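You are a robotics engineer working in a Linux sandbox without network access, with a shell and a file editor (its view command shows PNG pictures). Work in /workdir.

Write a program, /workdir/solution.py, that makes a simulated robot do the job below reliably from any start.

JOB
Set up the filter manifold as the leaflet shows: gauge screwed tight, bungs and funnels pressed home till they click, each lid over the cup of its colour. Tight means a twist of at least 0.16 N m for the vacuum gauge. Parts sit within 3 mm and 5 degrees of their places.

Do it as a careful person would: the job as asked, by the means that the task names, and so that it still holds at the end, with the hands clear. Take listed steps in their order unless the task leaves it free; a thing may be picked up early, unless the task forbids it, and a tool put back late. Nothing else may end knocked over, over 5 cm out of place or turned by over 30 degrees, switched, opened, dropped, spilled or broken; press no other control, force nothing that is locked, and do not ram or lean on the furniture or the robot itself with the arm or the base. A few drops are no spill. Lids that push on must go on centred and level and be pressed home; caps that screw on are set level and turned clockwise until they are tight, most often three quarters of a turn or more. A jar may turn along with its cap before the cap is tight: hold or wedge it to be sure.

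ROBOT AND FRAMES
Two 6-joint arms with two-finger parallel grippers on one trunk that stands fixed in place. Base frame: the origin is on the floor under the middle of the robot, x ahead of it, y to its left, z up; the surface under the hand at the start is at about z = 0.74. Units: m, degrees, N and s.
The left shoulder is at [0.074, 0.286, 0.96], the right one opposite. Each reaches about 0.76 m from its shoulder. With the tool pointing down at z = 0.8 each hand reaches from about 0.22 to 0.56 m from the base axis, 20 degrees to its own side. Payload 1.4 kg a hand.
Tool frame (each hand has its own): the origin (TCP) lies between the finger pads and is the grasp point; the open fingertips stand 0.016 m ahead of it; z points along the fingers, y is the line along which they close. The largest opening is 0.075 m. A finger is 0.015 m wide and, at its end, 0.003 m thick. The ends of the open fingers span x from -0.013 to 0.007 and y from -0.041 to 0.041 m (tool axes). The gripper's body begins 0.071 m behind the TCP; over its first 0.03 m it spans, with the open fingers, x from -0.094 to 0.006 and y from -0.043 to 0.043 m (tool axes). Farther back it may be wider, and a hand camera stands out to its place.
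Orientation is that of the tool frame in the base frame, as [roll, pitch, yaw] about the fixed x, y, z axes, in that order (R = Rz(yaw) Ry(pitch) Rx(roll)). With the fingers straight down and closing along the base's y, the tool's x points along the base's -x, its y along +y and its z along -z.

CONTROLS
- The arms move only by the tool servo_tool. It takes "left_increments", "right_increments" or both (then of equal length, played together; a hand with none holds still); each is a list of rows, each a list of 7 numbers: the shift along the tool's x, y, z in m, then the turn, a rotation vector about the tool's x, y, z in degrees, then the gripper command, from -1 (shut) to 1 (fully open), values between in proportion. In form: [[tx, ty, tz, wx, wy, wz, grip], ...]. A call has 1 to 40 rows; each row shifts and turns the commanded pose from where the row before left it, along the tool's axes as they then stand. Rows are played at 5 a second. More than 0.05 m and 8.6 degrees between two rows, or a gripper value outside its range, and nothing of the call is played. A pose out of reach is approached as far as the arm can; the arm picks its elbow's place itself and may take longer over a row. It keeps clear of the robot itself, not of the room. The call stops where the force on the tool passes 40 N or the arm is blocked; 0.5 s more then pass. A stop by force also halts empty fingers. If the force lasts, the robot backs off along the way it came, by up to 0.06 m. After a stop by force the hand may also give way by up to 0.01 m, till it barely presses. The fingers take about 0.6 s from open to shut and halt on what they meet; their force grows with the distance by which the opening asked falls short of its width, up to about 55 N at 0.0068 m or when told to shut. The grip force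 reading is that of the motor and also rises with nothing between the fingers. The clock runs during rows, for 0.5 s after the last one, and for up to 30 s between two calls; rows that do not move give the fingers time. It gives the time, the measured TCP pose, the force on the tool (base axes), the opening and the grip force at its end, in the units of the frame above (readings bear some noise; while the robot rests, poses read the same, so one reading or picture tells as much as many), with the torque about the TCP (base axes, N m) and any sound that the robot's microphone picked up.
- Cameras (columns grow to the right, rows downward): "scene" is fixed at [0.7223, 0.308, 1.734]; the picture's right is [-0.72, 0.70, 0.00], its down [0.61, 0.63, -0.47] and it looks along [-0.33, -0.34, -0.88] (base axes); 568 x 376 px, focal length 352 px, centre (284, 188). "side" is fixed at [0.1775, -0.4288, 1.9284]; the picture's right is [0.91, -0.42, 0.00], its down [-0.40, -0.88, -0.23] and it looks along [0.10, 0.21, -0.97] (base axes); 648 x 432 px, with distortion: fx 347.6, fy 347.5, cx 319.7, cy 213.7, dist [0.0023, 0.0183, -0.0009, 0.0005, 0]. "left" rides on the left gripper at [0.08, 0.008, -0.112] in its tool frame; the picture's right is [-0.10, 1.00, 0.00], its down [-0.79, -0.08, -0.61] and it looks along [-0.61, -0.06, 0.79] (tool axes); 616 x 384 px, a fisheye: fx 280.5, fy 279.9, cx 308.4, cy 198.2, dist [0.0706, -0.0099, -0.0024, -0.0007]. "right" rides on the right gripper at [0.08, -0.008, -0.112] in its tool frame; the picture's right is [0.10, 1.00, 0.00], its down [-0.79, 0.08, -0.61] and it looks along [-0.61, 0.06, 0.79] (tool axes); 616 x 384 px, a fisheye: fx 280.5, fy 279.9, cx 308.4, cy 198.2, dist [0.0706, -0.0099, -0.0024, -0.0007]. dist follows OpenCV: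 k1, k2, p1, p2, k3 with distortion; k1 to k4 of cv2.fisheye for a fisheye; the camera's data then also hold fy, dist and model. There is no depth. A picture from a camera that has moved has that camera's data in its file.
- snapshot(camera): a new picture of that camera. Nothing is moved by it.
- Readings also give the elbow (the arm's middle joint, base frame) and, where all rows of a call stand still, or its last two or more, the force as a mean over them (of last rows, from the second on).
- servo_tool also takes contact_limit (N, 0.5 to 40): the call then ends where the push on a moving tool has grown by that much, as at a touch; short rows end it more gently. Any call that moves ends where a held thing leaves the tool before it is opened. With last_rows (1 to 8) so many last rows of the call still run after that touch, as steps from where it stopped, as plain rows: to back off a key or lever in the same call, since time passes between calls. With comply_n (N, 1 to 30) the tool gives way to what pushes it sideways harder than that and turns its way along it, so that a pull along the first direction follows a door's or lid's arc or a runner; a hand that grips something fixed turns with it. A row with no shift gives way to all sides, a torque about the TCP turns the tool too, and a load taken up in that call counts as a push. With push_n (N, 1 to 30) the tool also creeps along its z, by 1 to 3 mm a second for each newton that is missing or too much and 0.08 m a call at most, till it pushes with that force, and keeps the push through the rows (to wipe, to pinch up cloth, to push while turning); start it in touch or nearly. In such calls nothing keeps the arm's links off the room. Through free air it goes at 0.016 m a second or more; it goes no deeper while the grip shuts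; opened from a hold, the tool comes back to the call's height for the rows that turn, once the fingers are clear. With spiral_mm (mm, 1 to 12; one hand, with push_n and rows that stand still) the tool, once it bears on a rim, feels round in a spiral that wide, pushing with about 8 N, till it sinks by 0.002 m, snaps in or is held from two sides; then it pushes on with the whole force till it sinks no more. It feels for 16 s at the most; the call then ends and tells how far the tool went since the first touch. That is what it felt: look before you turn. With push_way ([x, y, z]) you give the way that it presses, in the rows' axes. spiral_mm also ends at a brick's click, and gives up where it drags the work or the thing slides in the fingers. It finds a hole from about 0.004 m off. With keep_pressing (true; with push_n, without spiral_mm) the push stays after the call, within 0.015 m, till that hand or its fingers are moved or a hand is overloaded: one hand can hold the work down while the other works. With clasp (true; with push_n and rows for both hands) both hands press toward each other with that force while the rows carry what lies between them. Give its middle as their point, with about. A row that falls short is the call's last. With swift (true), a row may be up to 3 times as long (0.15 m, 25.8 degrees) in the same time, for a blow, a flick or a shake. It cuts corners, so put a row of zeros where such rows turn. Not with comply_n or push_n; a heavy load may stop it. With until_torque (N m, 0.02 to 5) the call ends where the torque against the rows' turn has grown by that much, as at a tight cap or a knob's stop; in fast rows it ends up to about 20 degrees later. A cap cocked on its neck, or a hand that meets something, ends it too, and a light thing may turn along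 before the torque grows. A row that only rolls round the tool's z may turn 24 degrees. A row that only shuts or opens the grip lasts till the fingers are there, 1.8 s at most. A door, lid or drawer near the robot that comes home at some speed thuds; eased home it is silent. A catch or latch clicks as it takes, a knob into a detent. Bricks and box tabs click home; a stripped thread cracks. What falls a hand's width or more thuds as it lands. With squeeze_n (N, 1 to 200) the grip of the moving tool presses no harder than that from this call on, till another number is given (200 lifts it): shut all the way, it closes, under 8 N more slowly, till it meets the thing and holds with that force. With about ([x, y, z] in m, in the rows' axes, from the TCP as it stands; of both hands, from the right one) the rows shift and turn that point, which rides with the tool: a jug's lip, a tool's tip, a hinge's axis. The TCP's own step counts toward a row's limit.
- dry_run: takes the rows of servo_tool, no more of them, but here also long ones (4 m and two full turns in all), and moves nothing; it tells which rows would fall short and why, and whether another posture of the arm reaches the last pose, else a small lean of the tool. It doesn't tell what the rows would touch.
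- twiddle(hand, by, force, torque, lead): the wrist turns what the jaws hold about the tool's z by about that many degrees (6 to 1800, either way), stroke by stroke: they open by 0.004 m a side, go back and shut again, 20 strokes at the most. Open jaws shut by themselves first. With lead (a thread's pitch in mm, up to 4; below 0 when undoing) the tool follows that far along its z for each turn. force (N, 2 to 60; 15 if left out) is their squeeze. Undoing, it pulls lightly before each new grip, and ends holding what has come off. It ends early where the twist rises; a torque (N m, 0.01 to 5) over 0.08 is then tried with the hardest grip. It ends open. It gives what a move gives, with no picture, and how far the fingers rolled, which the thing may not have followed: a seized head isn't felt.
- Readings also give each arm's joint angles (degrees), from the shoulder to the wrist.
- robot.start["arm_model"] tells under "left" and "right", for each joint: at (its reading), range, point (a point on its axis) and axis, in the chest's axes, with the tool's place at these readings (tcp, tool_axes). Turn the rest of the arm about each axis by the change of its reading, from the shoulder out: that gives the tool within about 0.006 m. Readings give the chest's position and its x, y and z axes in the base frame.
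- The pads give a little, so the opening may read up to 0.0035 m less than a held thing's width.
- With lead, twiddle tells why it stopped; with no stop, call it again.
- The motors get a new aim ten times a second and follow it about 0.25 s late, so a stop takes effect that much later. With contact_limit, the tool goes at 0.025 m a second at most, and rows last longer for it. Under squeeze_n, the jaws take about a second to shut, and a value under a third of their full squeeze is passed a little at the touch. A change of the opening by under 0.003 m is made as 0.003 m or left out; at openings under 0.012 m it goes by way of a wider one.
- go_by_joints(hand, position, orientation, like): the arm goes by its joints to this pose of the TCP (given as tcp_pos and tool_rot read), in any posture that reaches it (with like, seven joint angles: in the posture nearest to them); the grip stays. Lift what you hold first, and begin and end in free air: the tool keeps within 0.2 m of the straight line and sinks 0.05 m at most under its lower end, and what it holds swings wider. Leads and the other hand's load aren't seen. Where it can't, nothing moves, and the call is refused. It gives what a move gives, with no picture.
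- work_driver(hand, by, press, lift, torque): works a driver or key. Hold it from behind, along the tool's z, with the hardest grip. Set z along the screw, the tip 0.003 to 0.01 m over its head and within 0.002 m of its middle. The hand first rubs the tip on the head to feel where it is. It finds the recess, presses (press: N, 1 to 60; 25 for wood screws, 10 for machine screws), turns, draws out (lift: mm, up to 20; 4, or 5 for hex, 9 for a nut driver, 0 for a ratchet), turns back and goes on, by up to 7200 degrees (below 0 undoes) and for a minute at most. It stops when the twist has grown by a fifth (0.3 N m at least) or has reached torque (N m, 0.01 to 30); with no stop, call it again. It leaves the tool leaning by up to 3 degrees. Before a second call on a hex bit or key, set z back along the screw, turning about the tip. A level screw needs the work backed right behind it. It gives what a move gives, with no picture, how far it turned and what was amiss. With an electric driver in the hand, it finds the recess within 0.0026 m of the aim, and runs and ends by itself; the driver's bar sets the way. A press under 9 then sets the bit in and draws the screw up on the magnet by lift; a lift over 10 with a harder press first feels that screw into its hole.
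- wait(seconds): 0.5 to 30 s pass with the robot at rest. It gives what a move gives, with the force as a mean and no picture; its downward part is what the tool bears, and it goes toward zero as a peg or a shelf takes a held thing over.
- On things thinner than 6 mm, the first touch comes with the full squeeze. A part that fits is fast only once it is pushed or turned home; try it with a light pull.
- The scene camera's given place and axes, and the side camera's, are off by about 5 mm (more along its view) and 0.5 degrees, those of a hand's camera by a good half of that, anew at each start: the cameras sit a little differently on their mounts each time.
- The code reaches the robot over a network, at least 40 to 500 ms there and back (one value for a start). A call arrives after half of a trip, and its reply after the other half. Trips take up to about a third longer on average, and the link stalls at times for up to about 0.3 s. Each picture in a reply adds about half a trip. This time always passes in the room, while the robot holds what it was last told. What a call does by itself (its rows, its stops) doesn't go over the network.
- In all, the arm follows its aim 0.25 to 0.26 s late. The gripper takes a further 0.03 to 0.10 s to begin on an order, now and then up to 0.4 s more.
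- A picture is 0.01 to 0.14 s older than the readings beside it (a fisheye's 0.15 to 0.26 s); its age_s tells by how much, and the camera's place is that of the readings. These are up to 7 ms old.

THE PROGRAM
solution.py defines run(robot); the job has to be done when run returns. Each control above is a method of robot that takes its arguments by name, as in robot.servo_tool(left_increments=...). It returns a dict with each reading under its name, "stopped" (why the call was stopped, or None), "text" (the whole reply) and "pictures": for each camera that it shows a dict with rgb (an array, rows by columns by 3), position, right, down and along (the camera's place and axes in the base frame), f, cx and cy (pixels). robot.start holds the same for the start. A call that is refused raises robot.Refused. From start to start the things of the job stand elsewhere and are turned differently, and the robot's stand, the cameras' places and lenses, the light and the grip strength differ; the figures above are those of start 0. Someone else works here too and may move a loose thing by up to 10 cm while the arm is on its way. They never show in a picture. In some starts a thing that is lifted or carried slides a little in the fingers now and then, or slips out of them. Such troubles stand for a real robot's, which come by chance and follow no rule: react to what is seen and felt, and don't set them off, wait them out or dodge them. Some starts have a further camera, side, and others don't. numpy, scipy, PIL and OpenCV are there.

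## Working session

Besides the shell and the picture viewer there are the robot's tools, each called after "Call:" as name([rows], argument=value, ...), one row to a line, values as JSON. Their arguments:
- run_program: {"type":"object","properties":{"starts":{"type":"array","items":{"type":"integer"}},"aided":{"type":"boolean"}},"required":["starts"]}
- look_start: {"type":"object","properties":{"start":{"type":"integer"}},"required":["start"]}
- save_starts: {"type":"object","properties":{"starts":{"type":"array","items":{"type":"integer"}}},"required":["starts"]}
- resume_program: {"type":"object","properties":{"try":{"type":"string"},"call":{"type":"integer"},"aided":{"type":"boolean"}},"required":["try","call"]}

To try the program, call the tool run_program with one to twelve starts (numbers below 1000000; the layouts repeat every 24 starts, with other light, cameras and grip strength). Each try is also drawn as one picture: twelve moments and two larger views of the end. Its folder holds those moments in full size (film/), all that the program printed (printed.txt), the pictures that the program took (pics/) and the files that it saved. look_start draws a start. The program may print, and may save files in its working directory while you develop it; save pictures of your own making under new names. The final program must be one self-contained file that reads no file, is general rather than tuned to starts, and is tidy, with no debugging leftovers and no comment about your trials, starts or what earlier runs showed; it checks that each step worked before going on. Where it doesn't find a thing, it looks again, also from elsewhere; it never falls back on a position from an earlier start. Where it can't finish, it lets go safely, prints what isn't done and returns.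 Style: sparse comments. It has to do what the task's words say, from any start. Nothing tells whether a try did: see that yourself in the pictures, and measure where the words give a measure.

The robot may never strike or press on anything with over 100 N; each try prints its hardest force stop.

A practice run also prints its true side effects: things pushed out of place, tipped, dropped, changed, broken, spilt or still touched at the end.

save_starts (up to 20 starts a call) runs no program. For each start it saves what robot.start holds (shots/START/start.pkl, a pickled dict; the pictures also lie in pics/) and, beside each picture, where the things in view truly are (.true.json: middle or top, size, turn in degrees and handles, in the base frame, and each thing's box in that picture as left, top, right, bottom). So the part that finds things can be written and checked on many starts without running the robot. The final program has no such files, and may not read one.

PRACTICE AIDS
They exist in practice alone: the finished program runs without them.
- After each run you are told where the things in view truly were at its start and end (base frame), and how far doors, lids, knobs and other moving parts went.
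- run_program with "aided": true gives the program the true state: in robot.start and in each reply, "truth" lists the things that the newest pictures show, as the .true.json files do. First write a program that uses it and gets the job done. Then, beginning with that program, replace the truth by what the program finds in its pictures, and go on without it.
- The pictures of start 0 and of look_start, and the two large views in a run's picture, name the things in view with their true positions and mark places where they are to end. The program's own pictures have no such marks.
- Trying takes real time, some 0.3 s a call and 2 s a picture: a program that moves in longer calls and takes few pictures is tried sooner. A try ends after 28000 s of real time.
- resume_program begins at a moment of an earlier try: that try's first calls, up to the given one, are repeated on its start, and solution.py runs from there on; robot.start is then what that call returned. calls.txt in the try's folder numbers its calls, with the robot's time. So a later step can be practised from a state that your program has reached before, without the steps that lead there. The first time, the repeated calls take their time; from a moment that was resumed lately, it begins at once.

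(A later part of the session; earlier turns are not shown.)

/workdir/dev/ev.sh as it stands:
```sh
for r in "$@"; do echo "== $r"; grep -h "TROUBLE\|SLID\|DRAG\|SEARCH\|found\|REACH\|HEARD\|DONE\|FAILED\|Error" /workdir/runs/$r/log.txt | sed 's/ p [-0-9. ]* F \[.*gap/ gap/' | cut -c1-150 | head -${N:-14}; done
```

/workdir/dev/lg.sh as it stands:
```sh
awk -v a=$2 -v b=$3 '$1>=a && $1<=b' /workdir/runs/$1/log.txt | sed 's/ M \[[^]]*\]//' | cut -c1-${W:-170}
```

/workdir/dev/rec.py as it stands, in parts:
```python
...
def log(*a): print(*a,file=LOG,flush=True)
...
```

Call:
run_program(starts=[2,5,12,22,18,9,19,21], aided=true)

```text
start 2: the program ran to its end; ended at 883 s after 583 calls; force stops 0; side effects: none; picture: runs/026_start2/film.png
truly, at the start (base frame, m): vacuum manifold middle [0.395, -0.132, 0.78], turned -88.0 degrees; filter support middle [0.409, -0.373, 0.768], turned -50.0 degrees; porous disc middle [0.529, -0.152, 0.745], turned 49.0 degrees; red funnel lid middle [0.278, -0.133, 0.754], turned 78.0 degrees; filter support middle [0.37, -0.589, 0.768], turned 36.0 degrees; porous disc middle [0.294, -0.461, 0.745], turned 14.0 degrees; green funnel lid middle [0.567, 0.236, 0.754], turned 164.0 degrees; filter support middle [0.597, -0.431, 0.768], turned 68.0 degrees; porous disc middle [0.515, -0.295, 0.745], turned -76.0 degrees; blue funnel lid middle [0.346, 0.257, 0.754], turned -166.0 degrees; rubber bung middle [0.176, 0.078, 0.754], turned -158.0 degrees; filter funnel middle [0.448, 0.146, 0.768], turned -73.0 degrees; rubber bung middle [0.361, 0.13, 0.754], turned 32.0 degrees; filter funnel middle [0.261, 0.163, 0.768], turned -12.0 degrees; rubber bung middle [0.271, 0.057, 0.754], turned 18.0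 degrees; filter funnel middle [0.441, 0.254, 0.768], turned -68.0 degrees
truly, at the end (base frame, m): vacuum manifold middle [0.395, -0.132, 0.78], turned -88.0 degrees; filter support middle [0.397, -0.182, 0.836], turned -14.0 degrees; porous disc middle [0.39, -0.002, 0.864], turned 37.0 degrees; red funnel lid middle [0.39, -0.002, 0.938], turned 115.0 degrees; filter support middle [0.39, -0.002, 0.836], turned 132.0 degrees; porous disc middle [0.393, -0.092, 0.864], turned 98.0 degrees; green funnel lid middle [0.393, -0.091, 0.938], turned 128.0 degrees; filter support middle [0.393, -0.092, 0.836], turned 116.0 degrees; porous disc middle [0.397, -0.182, 0.864], turned -54.0 degrees; blue funnel lid middle [0.397, -0.182, 0.938], turned 158.0 degrees; rubber bung middle [0.397, -0.182, 0.818], turned -96.0 degrees; filter funnel middle [0.393, -0.092, 0.894], turned -164.0 degrees; rubber bung middle [0.39, -0.002, 0.818], turned 8.0 degrees; filter funnel middle [0.39, -0.002, 0.894], turned 55.0 degrees; rubber bung middle [0.393, -0.092, 0.818], turned -7.0 degrees; filter funnel middle [0.397, -0.182, 0.894], turned 120.0 degrees

start 5: the program ran to its end; ended at 1202 s after 644 calls; force stops 0; side effects: none; picture: runs/026_start5/film.png
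truly, at the start (base frame, m): vacuum manifold middle [0.362, -0.206, 0.78], turned 121.0 degrees; filter support middle [0.442, -0.491, 0.768], turned -34.0 degrees; porous disc middle [0.584, -0.264, 0.745], turned -29.0 degrees; red funnel lid middle [0.395, 0.064, 0.754], turned 79.0 degrees; filter support middle [0.738, -0.486, 0.768], turned -38.0 degrees; porous disc middle [0.602, -0.347, 0.745], turned 67.0 degrees; green funnel lid middle [0.629, 0.215, 0.754], turned 54.0 degrees; filter support middle [0.568, -0.685, 0.768], turned 143.0 degrees; porous disc middle [0.446, -0.576, 0.745], turned -84.0 degrees; blue funnel lid middle [0.48, 0.149, 0.754], turned 98.0 degrees; rubber bung middle [0.47, 0.319, 0.754], turned -31.0 degrees; filter funnel middle [0.594, -0.171, 0.768], turned 117.0 degrees; rubber bung middle [0.301, 0.151, 0.754], turned -26.0 degrees; filter funnel middle [0.571, -0.041, 0.768], turned -82.0 degrees; rubber bung middle [0.537, 0.065, 0.754], turned 70.0 degrees; filter funnel middle [0.736, 0.148, 0.768], turned -168.0 degrees
truly, at the end (base frame, m): vacuum manifold middle [0.362, -0.206, 0.78], turned 121.0 degrees; filter support middle [0.337, -0.164, 0.836], turned 13.0 degrees; porous disc middle [0.337, -0.164, 0.864], turned 9.0 degrees; red funnel lid middle [0.43, -0.318, 0.938], turned 30.0 degrees; filter support middle [0.43, -0.318, 0.836], turned -3.0 degrees; porous disc middle [0.43, -0.318, 0.864], turned -41.0 degrees; green funnel lid middle [0.385, -0.241, 0.938], turned 6.0 degrees; filter support middle [0.384, -0.241, 0.836], turned -158.0 degrees; porous disc middle [0.384, -0.241, 0.864], turned -35.0 degrees; blue funnel lid middle [0.337, -0.165, 0.938], turned 72.0 degrees; rubber bung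 middle [0.384, -0.241, 0.818], turned -91.0 degrees; filter funnel middle [0.43, -0.318, 0.894], turned -124.0 degrees; rubber bung middle [0.43, -0.318, 0.818], turned -146.0 degrees; filter funnel middle [0.337, -0.164, 0.894], turned 48.0 degrees; rubber bung middle [0.337, -0.164, 0.818], turned 34.0 degrees; filter funnel middle [0.384, -0.241, 0.894], turned -142.0 degrees

start 12: the program ran to its end; ended at 1457 s after 519 calls; force stops 2, the hardest at 40 N; side effects: none; picture: runs/026_start12/film.png
truly, at the start (base frame, m): vacuum manifold middle [0.54, -0.141, 0.78], turned -90.0 degrees; filter support middle [0.498, -0.478, 0.768], turned -117.0 degrees; porous disc middle [0.407, -0.166, 0.745], turned 113.0 degrees; red funnel lid middle [0.349, -0.018, 0.754], turned 28.0 degrees; filter support middle [0.575, -0.596, 0.768], turned 34.0 degrees; porous disc middle [0.496, -0.576, 0.745], turned -108.0 degrees; green funnel lid middle [0.331, 0.09, 0.754], turned 7.0 degrees; filter support middle [0.792, -0.478, 0.768], turned 92.0 degrees; porous disc middle [0.775, -0.406, 0.745], turned -63.0 degrees; blue funnel lid middle [0.59, 0.155, 0.754], turned 26.0 degrees; rubber bung middle [0.637, -0.138, 0.754], turned -114.0 degrees; filter funnel middle [0.688, 0.17, 0.768], turned 10.0 degrees; rubber bung middle [0.421, 0.083, 0.754], turned 56.0 degrees; filter funnel middle [0.562, 0.274, 0.768], turned -126.0 degrees; rubber bung middle [0.398, 0.174, 0.754], turned -74.0 degrees; filter funnel middle [0.373, 0.249, 0.768], turned -12.0 degrees
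truly, at the end (base frame, m): vacuum manifold middle [0.54, -0.141, 0.78], turned -90.0 degrees; filter support middle [0.54, -0.19, 0.836], turned -140.0 degrees; porous disc middle [0.407, -0.166, 0.745], turned 113.0 degrees; red funnel lid middle [0.349, -0.018, 0.754], turned 28.0 degrees; filter support middle [0.54, -0.01, 0.836], turned 106.0 degrees; porous disc middle [0.496, -0.576, 0.745], turned -108.0 degrees; green funnel lid middle [0.331, 0.09, 0.754], turned 7.0 degrees; filter support middle [0.861, -0.518, 0.759], turned -88.0 degrees; porous disc middle [0.775, -0.406, 0.745], turned -63.0 degrees; blue funnel lid middle [0.59, 0.155, 0.754], turned 26.0 degrees; rubber bung middle [0.54, -0.01, 0.818], turned -77.0 degrees; filter funnel middle [0.688, 0.17, 0.768], turned 10.0 degrees; rubber bung middle [0.54, -0.1, 0.818], turned 32.0 degrees; filter funnel middle [0.562, 0.274, 0.768], turned -126.0 degrees; rubber bung middle [0.54, -0.19, 0.818], turned -123.0 degrees; filter funnel middle [0.373, 0.249, 0.768], turned -12.0 degrees
Gave up: a support is out of reach. Not done: support over the green cup, disc over the red cup, disc over the green cup, disc over the blue cup, funnel over the red cup, funnel over the green cup, funnel over the blue cup, lid over the red cup, lid over the green cup, lid over the blue cup.

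start 22: the program ran to its end; ended at 1683 s after 1120 calls; force stops 0; side effects: fm funnel2 on the floor; fm disc2 broken; picture: runs/026_start22/film.png
truly, at the start (base frame, m): vacuum manifold middle [0.49, -0.291, 0.78], turned -90.0 degrees; filter support middle [0.278, -0.381, 0.768], turned 127.0 degrees; porous disc middle [0.731, -0.606, 0.745], turned 77.0 degrees; red funnel lid middle [0.284, 0.179, 0.754], turned -178.0 degrees; filter support middle [0.597, -0.573, 0.758], turned 87.0 degrees; porous disc middle [0.611, -0.418, 0.745], turned 167.0 degrees; green funnel lid middle [0.436, 0.032, 0.754], turned 14.0 degrees; filter support middle [0.291, -0.473, 0.768], turned 164.0 degrees; porous disc middle [0.35, -0.658, 0.745], turned -27.0 degrees; blue funnel lid middle [0.298, -0.113, 0.754], turned -77.0 degrees; rubber bung middle [0.609, -0.252, 0.754], turned 91.0 degrees; filter funnel middle [0.322, 0.093, 0.768], turned 3.0 degrees; rubber bung middle [0.304, -0.246, 0.754], turned 155.0 degrees; filter funnel middle [0.386, -0.112, 0.768], turned 91.0 degrees; rubber bung middle [0.388, 0.165, 0.754], turned 175.0 degrees; filter funnel middle [0.639, 0.0, 0.768], turned 5.0 degrees
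truly, at the end (base frame, m): vacuum manifold middle [0.49, -0.291, 0.78], turned -90.0 degrees; filter support middle [0.49, -0.251, 0.836], turned -180.0 degrees; porous disc middle [0.49, -0.16, 0.864], turned 89.0 degrees; red funnel lid middle [0.49, -0.161, 0.938], turned 134.0 degrees; filter support middle [0.49, -0.16, 0.836], turned 153.0 degrees; porous disc middle [0.49, -0.34, 0.864], turned -13.0 degrees; green funnel lid middle [0.43, 0.044, 0.754], turned 20.0 degrees; filter support middle [0.489, -0.34, 0.836], turned -160.0 degrees; porous disc middle [-4.497, -4.148, -60.002], turned 84.0 degrees; blue funnel lid middle [0.489, -0.34, 0.938], turned -125.0 degrees; rubber bung middle [0.49, -0.16, 0.818], turned 103.0 degrees; filter funnel middle [0.49, -0.16, 0.894], turned -179.0 degrees; rubber bung middle [0.49, -0.25, 0.818], turned 157.0 degrees; filter funnel middle [0.489, -0.34, 0.894], turned -167.0 degrees; rubber bung middle [0.489, -0.34, 0.818], turned 128.0 degrees; filter funnel middle [0.881, -0.919, 0.028], turned 78.0 degrees
Gave up: a lid is not where it was. Not done: lid over the green cup.

start 18: the program ran to its end; ended at 1358 s after 558 calls; force stops 0; side effects: none; picture: runs/026_start18/film.png
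truly, at the start (base frame, m): vacuum manifold middle [0.496, -0.193, 0.78], turned -91.0 degrees; filter support middle [0.732, -0.614, 0.768], turned -27.0 degrees; porous disc middle [0.435, -0.432, 0.745], turned 152.0 degrees; red funnel lid middle [0.425, 0.163, 0.754], turned -110.0 degrees; filter support middle [0.64, -0.702, 0.768], turned -136.0 degrees; porous disc middle [0.319, -0.253, 0.745], turned 16.0 degrees; green funnel lid middle [0.353, -0.111, 0.754], turned -143.0 degrees; filter support middle [0.455, -0.52, 0.768], turned 91.0 degrees; porous disc middle [0.645, -0.595, 0.745], turned -130.0 degrees; blue funnel lid middle [0.632, 0.144, 0.754], turned -68.0 degrees; rubber bung middle [0.59, -0.171, 0.754], turned -172.0 degrees; filter funnel middle [0.355, 0.023, 0.768], turned 153.0 degrees; rubber bung middle [0.277, -0.191, 0.754], turned -7.0 degrees; filter funnel middle [0.451, 0.038, 0.768], turned -75.0 degrees; rubber bung middle [0.54, 0.155, 0.754], turned -146.0 degrees; filter funnel middle [0.693, 0.25, 0.768], turned -46.0 degrees
truly, at the end (base frame, m): vacuum manifold middle [0.496, -0.193, 0.78], turned -91.0 degrees; filter support middle [0.756, -0.693, 0.758], turned -64.0 degrees; porous disc middle [0.435, -0.432, 0.745], turned 152.0 degrees; red funnel lid middle [0.425, 0.163, 0.754], turned -110.0 degrees; filter support middle [0.498, -0.062, 0.836], turned -83.0 degrees; porous disc middle [0.319, -0.253, 0.745], turned 16.0 degrees; green funnel lid middle [0.353, -0.111, 0.754], turned -143.0 degrees; filter support middle [0.496, -0.153, 0.836], turned 163.0 degrees; porous disc middle [0.607, -0.541, 0.745], turned -123.0 degrees; blue funnel lid middle [0.632, 0.144, 0.754], turned -68.0 degrees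; rubber bung middle [0.498, -0.063, 0.818], turned -160.0 degrees; filter funnel middle [0.355, 0.023, 0.768], turned 153.0 degrees; rubber bung middle [0.496, -0.153, 0.818], turned -43.0 degrees; filter funnel middle [0.451, 0.038, 0.768], turned -75.0 degrees; rubber bung middle [0.495, -0.243, 0.818], turned -152.0 degrees; filter funnel middle [0.693, 0.25, 0.768], turned -46.0 degrees
Gave up: a support was not found. Not done: support over the blue cup, disc over the red cup, disc over the green cup, disc over the blue cup, funnel over the red cup, funnel over the green cup, funnel over the blue cup, lid over the red cup, lid over the green cup, lid over the blue cup.

start 9: the program ran to its end; ended at 956 s after 625 calls; force stops 0; side effects: none; picture: runs/026_start9/film.png
truly, at the start (base frame, m): vacuum manifold middle [0.474, -0.176, 0.78], turned 113.0 degrees; filter support middle [0.446, -0.686, 0.768], turned 120.0 degrees; porous disc middle [0.273, -0.239, 0.745], turned 170.0 degrees; red funnel lid middle [0.638, 0.084, 0.754], turned -16.0 degrees; filter support middle [0.25, -0.515, 0.768], turned -73.0 degrees; porous disc middle [0.581, -0.658, 0.745], turned 67.0 degrees; green funnel lid middle [0.349, 0.149, 0.754], turned -74.0 degrees; filter support middle [0.592, -0.49, 0.768], turned 178.0 degrees; porous disc middle [0.287, -0.366, 0.745], turned -97.0 degrees; blue funnel lid middle [0.33, 0.243, 0.754], turned -154.0 degrees; rubber bung middle [0.24, 0.16, 0.754], turned 152.0 degrees; filter funnel middle [0.531, 0.068, 0.768], turned -157.0 degrees; rubber bung middle [0.469, 0.192, 0.754], turned -78.0 degrees; filter funnel middle [0.276, -0.087, 0.768], turned 33.0 degrees; rubber bung middle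 [0.397, 0.055, 0.754], turned 149.0 degrees; filter funnel middle [0.551, 0.273, 0.768], turned -123.0 degrees
truly, at the end (base frame, m): vacuum manifold middle [0.474, -0.176, 0.78], turned 112.0 degrees; filter support middle [0.456, -0.13, 0.836], turned -170.0 degrees; porous disc middle [0.456, -0.13, 0.864], turned 131.0 degrees; red funnel lid middle [0.524, -0.297, 0.938], turned -87.0 degrees; filter support middle [0.49, -0.214, 0.836], turned 10.0 degrees; porous disc middle [0.49, -0.214, 0.864], turned 102.0 degrees; green funnel lid middle [0.49, -0.215, 0.938], turned -122.0 degrees; filter support middle [0.524, -0.297, 0.836], turned -157.0 degrees; porous disc middle [0.524, -0.297, 0.864], turned -48.0 degrees; blue funnel lid middle [0.455, -0.13, 0.938], turned 169.0 degrees; rubber bung middle [0.524, -0.297, 0.818], turned 68.0 degrees; filter funnel middle [0.456, -0.13, 0.894], turned 159.0 degrees; rubber bung middle [0.49, -0.214, 0.818], turned -114.0 degrees; filter funnel middle [0.524, -0.297, 0.894], turned -94.0 degrees; rubber bung middle [0.455, -0.13, 0.818], turned 126.0 degrees; filter funnel middle [0.49, -0.214, 0.894], turned -160.0 degrees

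start 19: the program ran to its end; ended at 1032 s after 605 calls; force stops 0; side effects: none; picture: runs/026_start19/film.png
truly, at the start (base frame, m): vacuum manifold middle [0.449, -0.242, 0.78], turned -35.0 degrees; filter support middle [0.443, -0.466, 0.768], turned 79.0 degrees; porous disc middle [0.295, -0.435, 0.745], turned 15.0 degrees; red funnel lid middle [0.287, -0.014, 0.754], turned -92.0 degrees; filter support middle [0.607, -0.612, 0.768], turned 145.0 degrees; porous disc middle [0.633, -0.61, 0.745], turned -123.0 degrees; green funnel lid middle [0.514, 0.079, 0.754], turned -178.0 degrees; filter support middle [0.739, -0.511, 0.768], turned 106.0 degrees; porous disc middle [0.514, -0.745, 0.745], turned -110.0 degrees; blue funnel lid middle [0.394, -0.048, 0.754], turned -89.0 degrees; rubber bung middle [0.529, -0.047, 0.754], turned 124.0 degrees; filter funnel middle [0.359, 0.1, 0.768], turned 144.0 degrees; rubber bung middle [0.494, 0.189, 0.754], turned 133.0 degrees; filter funnel middle [0.675, 0.183, 0.768], turned -120.0 degrees; rubber bung middle [0.271, 0.198, 0.754], turned -16.0 degrees; filter funnel middle [0.572, 0.174, 0.777], turned -103.0 degrees
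truly, at the end (base frame, m): vacuum manifold middle [0.45, -0.242, 0.78], turned -35.0 degrees; filter support middle [0.343, -0.167, 0.836], turned 126.0 degrees; porous disc middle [0.491, -0.27, 0.864], turned 64.0 degrees; red funnel lid middle [0.343, -0.167, 0.938], turned -116.0 degrees; filter support middle [0.49, -0.27, 0.836], turned 169.0 degrees; porous disc middle [0.417, -0.219, 0.864], turned -104.0 degrees; green funnel lid middle [0.416, -0.219, 0.938], turned 158.0 degrees; filter support middle [0.417, -0.219, 0.836], turned 155.0 degrees; porous disc middle [0.343, -0.168, 0.864], turned -38.0 degrees; blue funnel lid middle [0.491, -0.27, 0.938], turned -101.0 degrees; rubber bung middle [0.49, -0.271, 0.818], turned 102.0 degrees; filter funnel middle [0.49, -0.27, 0.894], turned 20.0 degrees; rubber bung middle [0.343, -0.168, 0.818], turned 85.0 degrees; filter funnel middle [0.417, -0.219, 0.894], turned -60.0 degrees; rubber bung middle [0.417, -0.219, 0.818], turned -72.0 degrees; filter funnel middle [0.343, -0.167, 0.894], turned -153.0 degrees

start 21: the program ran to its end; ended at 1517 s after 1220 calls; force stops 0; side effects: none; picture: runs/026_start21/film.png
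truly, at the start (base frame, m): vacuum manifold middle [0.479, -0.242, 0.78], turned -91.0 degrees; filter support middle [0.469, -0.477, 0.768], turned -54.0 degrees; porous disc middle [0.31, -0.37, 0.745], turned -116.0 degrees; red funnel lid middle [0.328, -0.043, 0.754], turned -104.0 degrees; filter support middle [0.595, -0.479, 0.758], turned -119.0 degrees; porous disc middle [0.481, -0.6, 0.745], turned -24.0 degrees; green funnel lid middle [0.584, -0.062, 0.754], turned -179.0 degrees; filter support middle [0.599, -0.726, 0.768], turned -96.0 degrees; porous disc middle [0.306, -0.51, 0.745], turned 152.0 degrees; blue funnel lid middle [0.413, 0.078, 0.754], turned 63.0 degrees; rubber bung middle [0.362, -0.294, 0.754], turned -145.0 degrees; filter funnel middle [0.604, -0.277, 0.768], turned -50.0 degrees; rubber bung middle [0.268, 0.135, 0.754], turned 22.0 degrees; filter funnel middle [0.583, 0.111, 0.768], turned -107.0 degrees; rubber bung middle [0.417, 0.217, 0.754], turned -129.0 degrees; filter funnel middle [0.503, 0.221, 0.768], turned -3.0 degrees
truly, at the end (base frame, m): vacuum manifold middle [0.479, -0.242, 0.78], turned -91.0 degrees; filter support middle [0.479, -0.202, 0.836], turned -19.0 degrees; porous disc middle [0.481, -0.112, 0.864], turned -66.0 degrees; red funnel lid middle [0.48, -0.113, 0.938], turned -129.0 degrees; filter support middle [0.478, -0.292, 0.836], turned -134.0 degrees; porous disc middle [0.479, -0.202, 0.864], turned 12.0 degrees; green funnel lid middle [0.479, -0.203, 0.938], turned -154.0 degrees; filter support middle [0.481, -0.112, 0.836], turned -37.0 degrees; porous disc middle [0.478, -0.292, 0.864], turned -171.0 degrees; blue funnel lid middle [0.478, -0.292, 0.938], turned 50.0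 degrees; rubber bung middle [0.479, -0.202, 0.818], turned -145.0 degrees; filter funnel middle [0.481, -0.112, 0.894], turned 106.0 degrees; rubber bung middle [0.478, -0.292, 0.818], turned -39.0 degrees; filter funnel middle [0.478, -0.292, 0.894], turned 156.0 degrees; rubber bung middle [0.48, -0.112, 0.818], turned -168.0 degrees; filter funnel middle [0.479, -0.202, 0.894], turned -140.0 degrees
```

```bash
cd /workdir/runs && N=22 sh ../dev/ev.sh 026_start{2,5,9,19,21,22} | sed 's/ gap.*//' | grep -v "SEARCH" | cut -c1-100
```

```text
== 026_start2
148 285   SLID -2.9 1.4 -0.5 turn 0.8
385 600 TROUBLE stopped in row 3 (left hand): the arm was blocked; the commanded pose is now the mea
387 603 TROUBLE stopped in row 4 (left hand): the held thing left the tool; the commanded pose is no
401 624  found  funnel at 203.0 12.7 767.7 tilt 90 {}
583 883 DONE cpu 80 []
== 026_start5
164 374   SLID -3.0 0.8 -1.3 turn 0.6
247 514   SLID -0.1 0.1 -1.1 turn 2.9
258 530   SLID 1.2 -0.3 0.1 turn 9.6
469 887   SLID 1.0 -0.4 1.9 turn 0.9
644 1202 DONE cpu 70 []
== 026_start9
197 351   SLID -4.6 0.3 -1.3 turn 0.4
257 433   SLID -2.6 -0.2 -1.5 turn 1.2
625 956 DONE cpu 75 []
== 026_start19
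474 825 TROUBLE stopped in row 6 (right hand): the held thing left the tool; the commanded pose is n
494 860  found  funnel at 348.8 37.3 767.7 tilt 90 {}
542 938   SLID -1.6 0.1 -1.9 turn 1.4
554 956 TROUBLE a lid is not where it was
560 965  found blue lid at 476.5 -70.3 754.0 tilt 0 {}
605 1032 DONE cpu 69 []
== 026_start21
191 337   SLID -4.7 0.1 -1.9 turn 0.3
250 414   SLID -0.1 0.1 -1.1 turn 4.2
252 416   REACH s far as the arm can: row 3 (row 3: joint 4 at its end (1 is at the shoulder); short
253 417   REACH s far as the arm can: row 1 (row 1: joint 4 at its end (1 is at the shoulder); short
257 420   REACH s far as the arm can: row 2 (row 2: joint 4 at its end (1 is at the shoulder); short
258 421   REACH s far as the arm can: row 2 (row 2: joint 4 at its end (1 is at the shoulder); short
263 426   REACH s far as the arm can: row 2 (row 2: joint 4 at its end (1 is at the shoulder); short
264 427   REACH s far as the arm can: row 1 (row 1: joint 4 at its end (1 is at the shoulder); short
270 432   REACH s far as the arm can: row 2 (row 2: joint 4 at its end (1 is at the shoulder); short
274 436   REACH s far as the arm can: row 3 (row 3: joint 4 at its end (1 is at the shoulder); short
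275 436   REACH s far as the arm can: row 2 (row 2: joint 4 at its end (1 is at the shoulder); short
280 441   REACH s far as the arm can: row 1 (row 1: joint 4 at its end (1 is at the shoulder); short
280 441 TROUBLE a support would not go in
319 488   SLID 0.4 -0.0 -1.3 turn 3.7
323 492   REACH s far as the arm can: row 3 (row 3: joint 4 at its end (1 is at the shoulder); short
324 493   REACH s far as the arm can: row 1 (row 1: joint 4 at its end (1 is at the shoulder); short
332 500   REACH s far as the arm can: row 3 (row 3: joint 4 at its end (1 is at the shoulder); short
333 501   REACH s far as the arm can: row 1 (row 1: joint 4 at its end (1 is at the shoulder); short
337 505   REACH s far as the arm can: row 3 (row 3: joint 4 at its end (1 is at the shoulder); short
338 506   REACH s far as the arm can: row 2 (row 2: joint 4 at its end (1 is at the shoulder); short
347 515   REACH s far as the arm can: row 4 (row 4: joint 4 at its end (1 is at the shoulder); short
348 516   REACH s far as the arm can: row 1 (row 1: joint 4 at its end (1 is at the shoulder); short
== 026_start22
161 313   SLID -3.9 1.1 0.0 turn 0.7
189 354   SLID -1.6 0.2 3.0 turn 0.5
240 425   SLID -1.5 0.1 -2.8 turn 0.9
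256 443   SLID -0.6 0.2 -1.3 turn 6.6
261 449   REACH far as the arm can: row 1 (row 1: joint 4 at its end (1 is at the shoulder); short b
262 450   REACH far as the arm can: row 1 (row 1: joint 4 at its end (1 is at the shoulder); short b
263 451   REACH far as the arm can: row 1 (row 1: joint 4 at its end (1 is at the shoulder); short b
264 452   REACH s far as the arm can: row 4 (row 4: joint 4 at its end (1 is at the shoulder); short
265 453   REACH s far as the arm can: row 2 (row 2: joint 4 at its end (1 is at the shoulder); short
266 454   REACH far as the arm can: row 1 (row 1: joint 4 at its end (1 is at the shoulder); short b
268 456   REACH far as the arm can: row 1 (row 1: joint 4 at its end (1 is at the shoulder); short b
269 456   REACH far as the arm can: row 1 (row 1: joint 4 at its end (1 is at the shoulder); short b
270 457   REACH far as the arm can: row 1 (row 1: joint 4 at its end (1 is at the shoulder); short b
271 458   REACH far as the arm can: row 1 (row 1: joint 4 at its end (1 is at the shoulder); short b
272 459   REACH far as the arm can: row 1 (row 1: joint 4 at its end (1 is at the shoulder); short b
273 460   REACH far as the arm can: row 1 (row 1: joint 4 at its end (1 is at the shoulder); short b
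274 461   REACH far as the arm can: row 1 (row 1: joint 4 at its end (1 is at the shoulder); short b
275 462   REACH s far as the arm can: row 4 (row 4: joint 4 at its end (1 is at the shoulder); short
276 464   REACH s far as the arm can: row 2 (row 2: joint 4 at its end (1 is at the shoulder); short
277 464   REACH far as the arm can: row 1 (row 1: joint 4 at its end (1 is at the shoulder); short b
280 467   REACH far as the arm can: row 1 (row 1: joint 4 at its end (1 is at the shoulder); short b
281 468   REACH far as the arm can: row 1 (row 1: joint 4 at its end (1 is at the shoulder); short b
```

```bash
cd /workdir && cat > dev/ev.sh <<'E'
for r in "$@"; do echo "== $r reach:$(grep -c REACH /workdir/runs/$r/log.txt) slid:$(grep -c SLID /workdir/runs/$r/log.txt)"; grep -h "TROUBLE\|DRAG\|found\|HEARD\|DONE\|FAILED\|Error" /workdir/runs/$r/log.txt | sed 's/ p [-0-9. ]* F \[.*//; s/stopped in row//; s/; the commanded.*//' | cut -c1-110 | head -${N:-12}; done
E
N=30 sh dev/ev.sh 026_start21 026_start22; sh dev/lg.sh 026_start21 232 282 | grep -v "withdraw\|refit" | sed 's/REACH.*short by/REACH/' | cut -c1-190
```

```text
== 026_start21 reach:252 slid:15
280 441 TROUBLE a support would not go in
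360 527 TROUBLE a support would not go in
454 615 TROUBLE a support would not go in
544 704 TROUBLE a support would not go in
638 802 TROUBLE a support would not go in
736 900 TROUBLE a support would not go in
842 1005 TROUBLE a support would not go in
1220 1517 DONE cpu 125 []
== 026_start22 reach:44 slid:5
309 495 TROUBLE a support would not go in
483 737 DRAG  disc at 730.9 -608.4 745.0 tilt 0 -42.8 19.7 0.0
495 762  found  disc at 697.7 -588.4 745.0 tilt 0 {}
495 762 DRAG  disc at 697.7 -588.4 745.0 tilt 0 -45.6 20.6 -0.0
511 791  found  disc at 662.9 -574.8 745.0 tilt 0 {}
599 916 TROUBLE  5 (right hand): the arm was blocked (forearm on something outside)
604 922 TROUBLE  5 (right hand): the arm was blocked (forearm on something outside)
609 929 TROUBLE  5 (right hand): the arm was blocked (forearm on something outside)
627 950   HEARD pop
629 952   HEARD crash, thud, thud, thud
630 958   HEARD thud, thud
752 1140 TROUBLE a lid would not go in
786 1189 TROUBLE a lid would not go in
822 1241 TROUBLE a lid would not go in
855 1291 TROUBLE a lid would not go in
884 1337 TROUBLE a lid would not go in
919 1388 TROUBLE a lid would not go in
952 1438 TROUBLE a lid would not go in
986 1485 TROUBLE a lid would not go in
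1021 1538 TROUBLE a lid would not go in
1060 1596 TROUBLE a lid would not go in
1095 1645 TROUBLE a lid would not go in
1117 1675 TROUBLE a lid is not where it was
1120 1682 DONE cpu 113 [('lid', 1)]
238 400   shut p 613.2 -486.5 776.0 F [4.9, -1.0, 3.1] gap 52.8 
242 405   sight -0.3 6.4 -2.1 q 0.66 ERR 1.7 0.2 1.6 tilt 1
244 407   sight -0.4 6.2 -3.8 q 0.69 ERR 1.0 0.3 2.4 tilt 1
247 411   press 3.5 p 480.9 -203.3 866.9 F [-3.9, -0.2, 4.0] gap 52.8  above 18.7
248 412   press 3.5 p 482.0 -203.3 865.9 F [-2.7, -0.6, 4.4] gap 52.8  above 17.9
250 414   SLID -0.1 0.1 -1.1 turn 4.2
250 414   sight -0.1 -0.7 -3.3 q 0.74 ERR 0.3 -0.6 2.4 tilt 5
252 416   REACH 0.0 m and 0.0 degrees) [  8.  25. 156. -87.  76.   1.]
252 416   press 3.5 p 482.3 -203.3 870.6 F [-1.9, 0.8, 0.3] gap 52.8  above 22.6
253 417   REACH 0.0 m and 0.0 degrees) [  8.  25. 156. -87.  76.   1.]
253 417   press 3.5 p 482.3 -203.3 870.6 F [-1.3, -0.2, 1.1] gap 52.8  above 22.6
255 418   sight 0.2 -0.8 -3.9 q 0.70 ERR -0.6 -0.2 2.1 tilt 1
257 420   REACH 0.0 m and 0.0 degrees) [  7.  25. 157. -88.  75.   1.]
257 420   press 3.5 p 478.1 -207.0 871.0 F [-1.4, 0.6, 1.3] gap 52.8  above 23.6
258 421   REACH 0.0 m and 0.0 degrees) [  7.  25. 157. -88.  75.   1.]
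258 421   press 3.5 p 479.0 -206.8 871.5 F [-0.7, -0.4, 1.3] gap 52.8  above 24.1
260 422   sight -0.3 1.9 -4.4 q 0.73 ERR -0.1 0.3 2.0 tilt 1
263 426   REACH 0.0 m and 0.0 degrees) [  8.  25. 157. -87.  76.   1.]
263 426   press 3.5 p 479.9 -202.8 872.4 F [-0.8, -0.2, 2.1] gap 52.8  above 25.5
264 427   REACH 0.0 m and 0.0 degrees) [  8.  25. 157. -87.  76.   1.]
264 427   press 3.5 p 479.9 -202.8 872.4 F [-1.7, -0.4, 0.9] gap 52.8  above 25.5
266 428   sight 0.5 -1.1 -4.3 q 0.72 ERR -0.4 0.0 1.9 tilt 1
270 432   REACH 0.0 m and 0.0 degrees) [  7.  25. 157. -87.  75.   1.]
270 432   press 3.5 p 481.7 -207.0 873.2 F [-0.8, -0.7, 0.7] gap 52.8  above 26.2
272 433   sight -0.3 2.0 -3.8 q 0.74 ERR 0.4 0.1 2.8 tilt 1
274 436   REACH 0.0 m and 0.0 degrees) [  8.  26. 156. -88.  76.   1.]
274 436   press 3.5 p 484.4 -202.0 868.9 F [-0.2, -0.7, -2.9] gap 52.8  above 21.4
275 436   REACH 0.0 m and 0.0 degrees) [  8.  26. 155. -88.  76.   1.]
275 436   press 3.5 p 486.1 -202.1 870.1 F [-1.3, 0.1, 0.7] gap 52.8  above 22.7
277 438   sight 0.7 -1.4 -4.3 q 0.72 ERR -0.1 0.1 2.2 tilt 1
280 441   REACH 0.0 m and 0.0 degrees) [  7.  23. 158. -87.  74.   1.]
280 441   press 3.5 p 476.1 -207.5 876.9 F [1.1, 0.1, -2.7] gap 52.8  above 30.0
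280 441 TROUBLE a support would not go in p 476.1 -207.5 876.9 F [1.1, 0.1, -2.7] gap 52.8 
```

```bash
cd /workdir && (sh dev/lg.sh 026_start22 572 632; sh dev/lg.sh 026_start2 372 388;  sh dev/lg.sh 026_start12 325 380; sh dev/lg.sh 026_start18 310 350) | grep -v "inspect" | sed 's/REACH.*short by/REACH/; s/; the commanded pose is now the measured one//; s/stopped in //' | cut -c1-200
```

```text
572 876   press 3.5 p 492.8 -255.8 920.0 F [0.2, 2.1, 4.6] gap 55.5  above 5.3
574 877   sight 0.2 -3.0 -0.2 q 0.75 ERR 0.2 -0.5 -1.7 tilt 4
581 886   press 3.5 p 492.6 -255.1 921.1 F [-1.1, 0.5, 2.1] gap 55.5  above 2.8
582 888   press 3.5 p 493.1 -255.9 920.2 F [-1.5, 0.7, 3.3] gap 55.5  above 2.0
592 903   shut p 491.2 -251.0 919.4 F [-0.9, -0.9, 0.1] gap 54.8 
594 906   press 12 p 490.5 -251.1 916.5 F [4.0, 1.4, 13.0] gap 54.2 snap 
594 906   withdraw p 490.5 -251.1 916.5 F [4.0, 1.4, 13.0] gap 54.2 snap
596 909 CARRY right  funnel at 386.6 -112.9 767.7 tilt 90 pitch 36 roll 96 cost 0.4 -> ('funnel', 2) pitch 54 roll -4 cost 0.6 grip (55.5, 45, 0, 0, 0) cpu 73
598 913   refit funnel -2.1 1.6 0.1 q 0.87
599 916 TROUBLE row 5 (right hand): the arm was blocked (forearm on something outside) p 408.0 -132.3 839.4 F [-9.0
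599 916   withdraw p 408.0 -132.3 839.4 F [-9.0, 0.9, 4.9] gap 70.0 
601 919 CARRY right  funnel at 384.5 -111.3 767.7 tilt 90 pitch 36 roll 95 cost 0.4 -> ('funnel', 2) pitch 54 roll -4 cost 0.6 grip (55.5, 45, 0, 0, 0) cpu 73
603 920   refit funnel 0.2 -0.4 -0.3 q 0.85
604 922 TROUBLE row 5 (right hand): the arm was blocked (forearm on something outside) p 404.7 -129.4 834.2 F [-13.
604 922   withdraw p 404.7 -129.4 834.2 F [-13.9, 1.0, 13.7] gap 69.0 
606 926 CARRY right  funnel at 384.6 -111.8 767.7 tilt 90 pitch 36 roll 95 cost 0.4 -> ('funnel', 2) pitch 54 roll -4 cost 0.6 grip (55.5, 45, 0, 0, 0) cpu 74
608 927   refit funnel 0.7 -1.4 -0.3 q 0.86
609 929 TROUBLE row 5 (right hand): the arm was blocked (forearm on something outside) p 408.7 -129.2 842.1 F [-7.5
609 929   withdraw p 408.7 -129.2 842.1 F [-7.5, 0.2, 9.5] gap 69.0 
611 932 CARRY right  funnel at 385.3 -113.2 767.7 tilt 90 pitch 24 roll 102 cost 0.3 -> ('funnel', 2) pitch 66 roll -3 cost 0.9 grip (55.5, 30, 0, 0, 0.1) cpu 74
613 934   refit funnel 0.8 2.2 1.5 q 0.87
616 938   refit funnel 6.9 -2.3 0.7 q 0.83
623 945   refit funnel -7.0 -0.3 1.0 q 0.81
626 947   refit funnel -2.2 0.3 0.6 q 0.87
627 950   HEARD pop
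627 950   shut p 386.9 -118.8 768.2 F [1.2, 2.6, 1.5] gap 53.7 pop
629 952   HEARD crash, thud, thud, thud
630 958   HEARD thud, thud
631 958   sight 1.0 -0.1 0.2 q 0.43 ERR 0.8 0.6 0.7 tilt 2
374 584   refit funnel 0.1 -0.2 4.5 q 0.84
375 586   shut p 239.5 166.0 769.4 F [2.3, -0.7, 0.0] gap 55.5 
385 600 TROUBLE row 3 (left hand): the arm was blocked p 251.2 13.4 790.9 F [-1.3, 2.6, 5.3] gap 52.2 
387 603 TROUBLE row 4 (left hand): the held thing left the tool p 251.3 5.0 819.4 F [-1.0, 2.3, 0.4] gap 34.4 
388 604   press 2.5 p 251.7 4.7 810.6 F [-2.0, 4.1, 0.3] gap 11.8  above -50.9
329 564   settle 7 left -3.6 1.5 -8.1
330 566   press 3 p 772.2 -475.5 797.9 F [-8.6, 2.6, 2.0] gap 0.0  
331 568   press 3 p 771.9 -475.4 786.5 F [-5.8, 2.0, 1.6] gap 0.0  
332 569   press 3 p 772.5 -475.6 776.4 F [-5.8, 1.2, 3.0] gap 0.0  
334 576 TROUBLE row 4 (right hand): the force on the tool passed its limit at 40 N (the readings are from after the stop); the commanded pose is now the measur
334 576   withdraw p 709.5 -467.1 764.8 F [2.7, 0.5, -0.6] gap 0.0 
336 578 TROUBLE row 2 (right hand): the force on the tool passed its limit at 40 N (the readings are from after the stop); the commanded pose is now the measur
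336 578 SEARCH {('support', None): 1}
352 631  found  support at 851.9 -517.5 759.5 tilt 58 {}
352 631 TROUBLE a support is out of reach p 523.7 -109.4 968.0 F [5.2, 2.5, 0.9] gap 74.9 
352 631   withdraw p 523.7 -109.4 968.0 F [5.2, 2.5, 0.9] gap 74.9 
354 642 SEARCH {('support', None): 1}
311 524   refit disc -0.6 0.4 -0.9 q 0.61
315 527   refit disc -8.7 -3.0 1.2 q 0.55
323 535   refit disc -2.8 -0.6 1.4 q 0.67
326 542 TROUBLE the fingers missed a disc p 625.7 -601.2 759.8 F [1.5, -0.9, 0.1] gap 54.4 
326 542   withdraw p 625.7 -601.2 759.8 F [1.5, -0.9, 0.1] gap 54.4 
328 545 DRAG  support at 726.7 -617.7 768.0 tilt 0 -35.1 35.7 -0.0
330 552   refit support 3.3 1.9 0.8 q 0.86
330 552   refit disc 12.2 8.2 1.4 q 0.09
330 552 TROUBLE something nearby has moved p 716.2 -612.4 879.6 F [-6.1, 2.6, 0.8] gap 0.0 
330 552   withdraw p 716.2 -612.4 879.6 F [-6.1, 2.6, 0.8] gap 0.0 
332 556 DRAG  support at 730.1 -615.8 768.0 tilt 0 -49.8 4.6 -0.0
334 562   refit support 1.6 -1.8 7.0 q 0.84
339 567   refit support -2.8 -0.4 -0.4 q 0.81
346 575   settle 7 left -0.4 0.0 -2.6
347 576   press 3 p 716.4 -612.9 798.4 F [3.9, -0.9, 0.9] gap 0.0  
348 578   press 3 p 717.9 -612.9 790.1 F [5.5, -1.5, -1.3] gap 0.0  
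349 579   press 3 p 716.5 -612.7 778.6 F [-7.8, 3.2, 1.2] gap 0.0  
```

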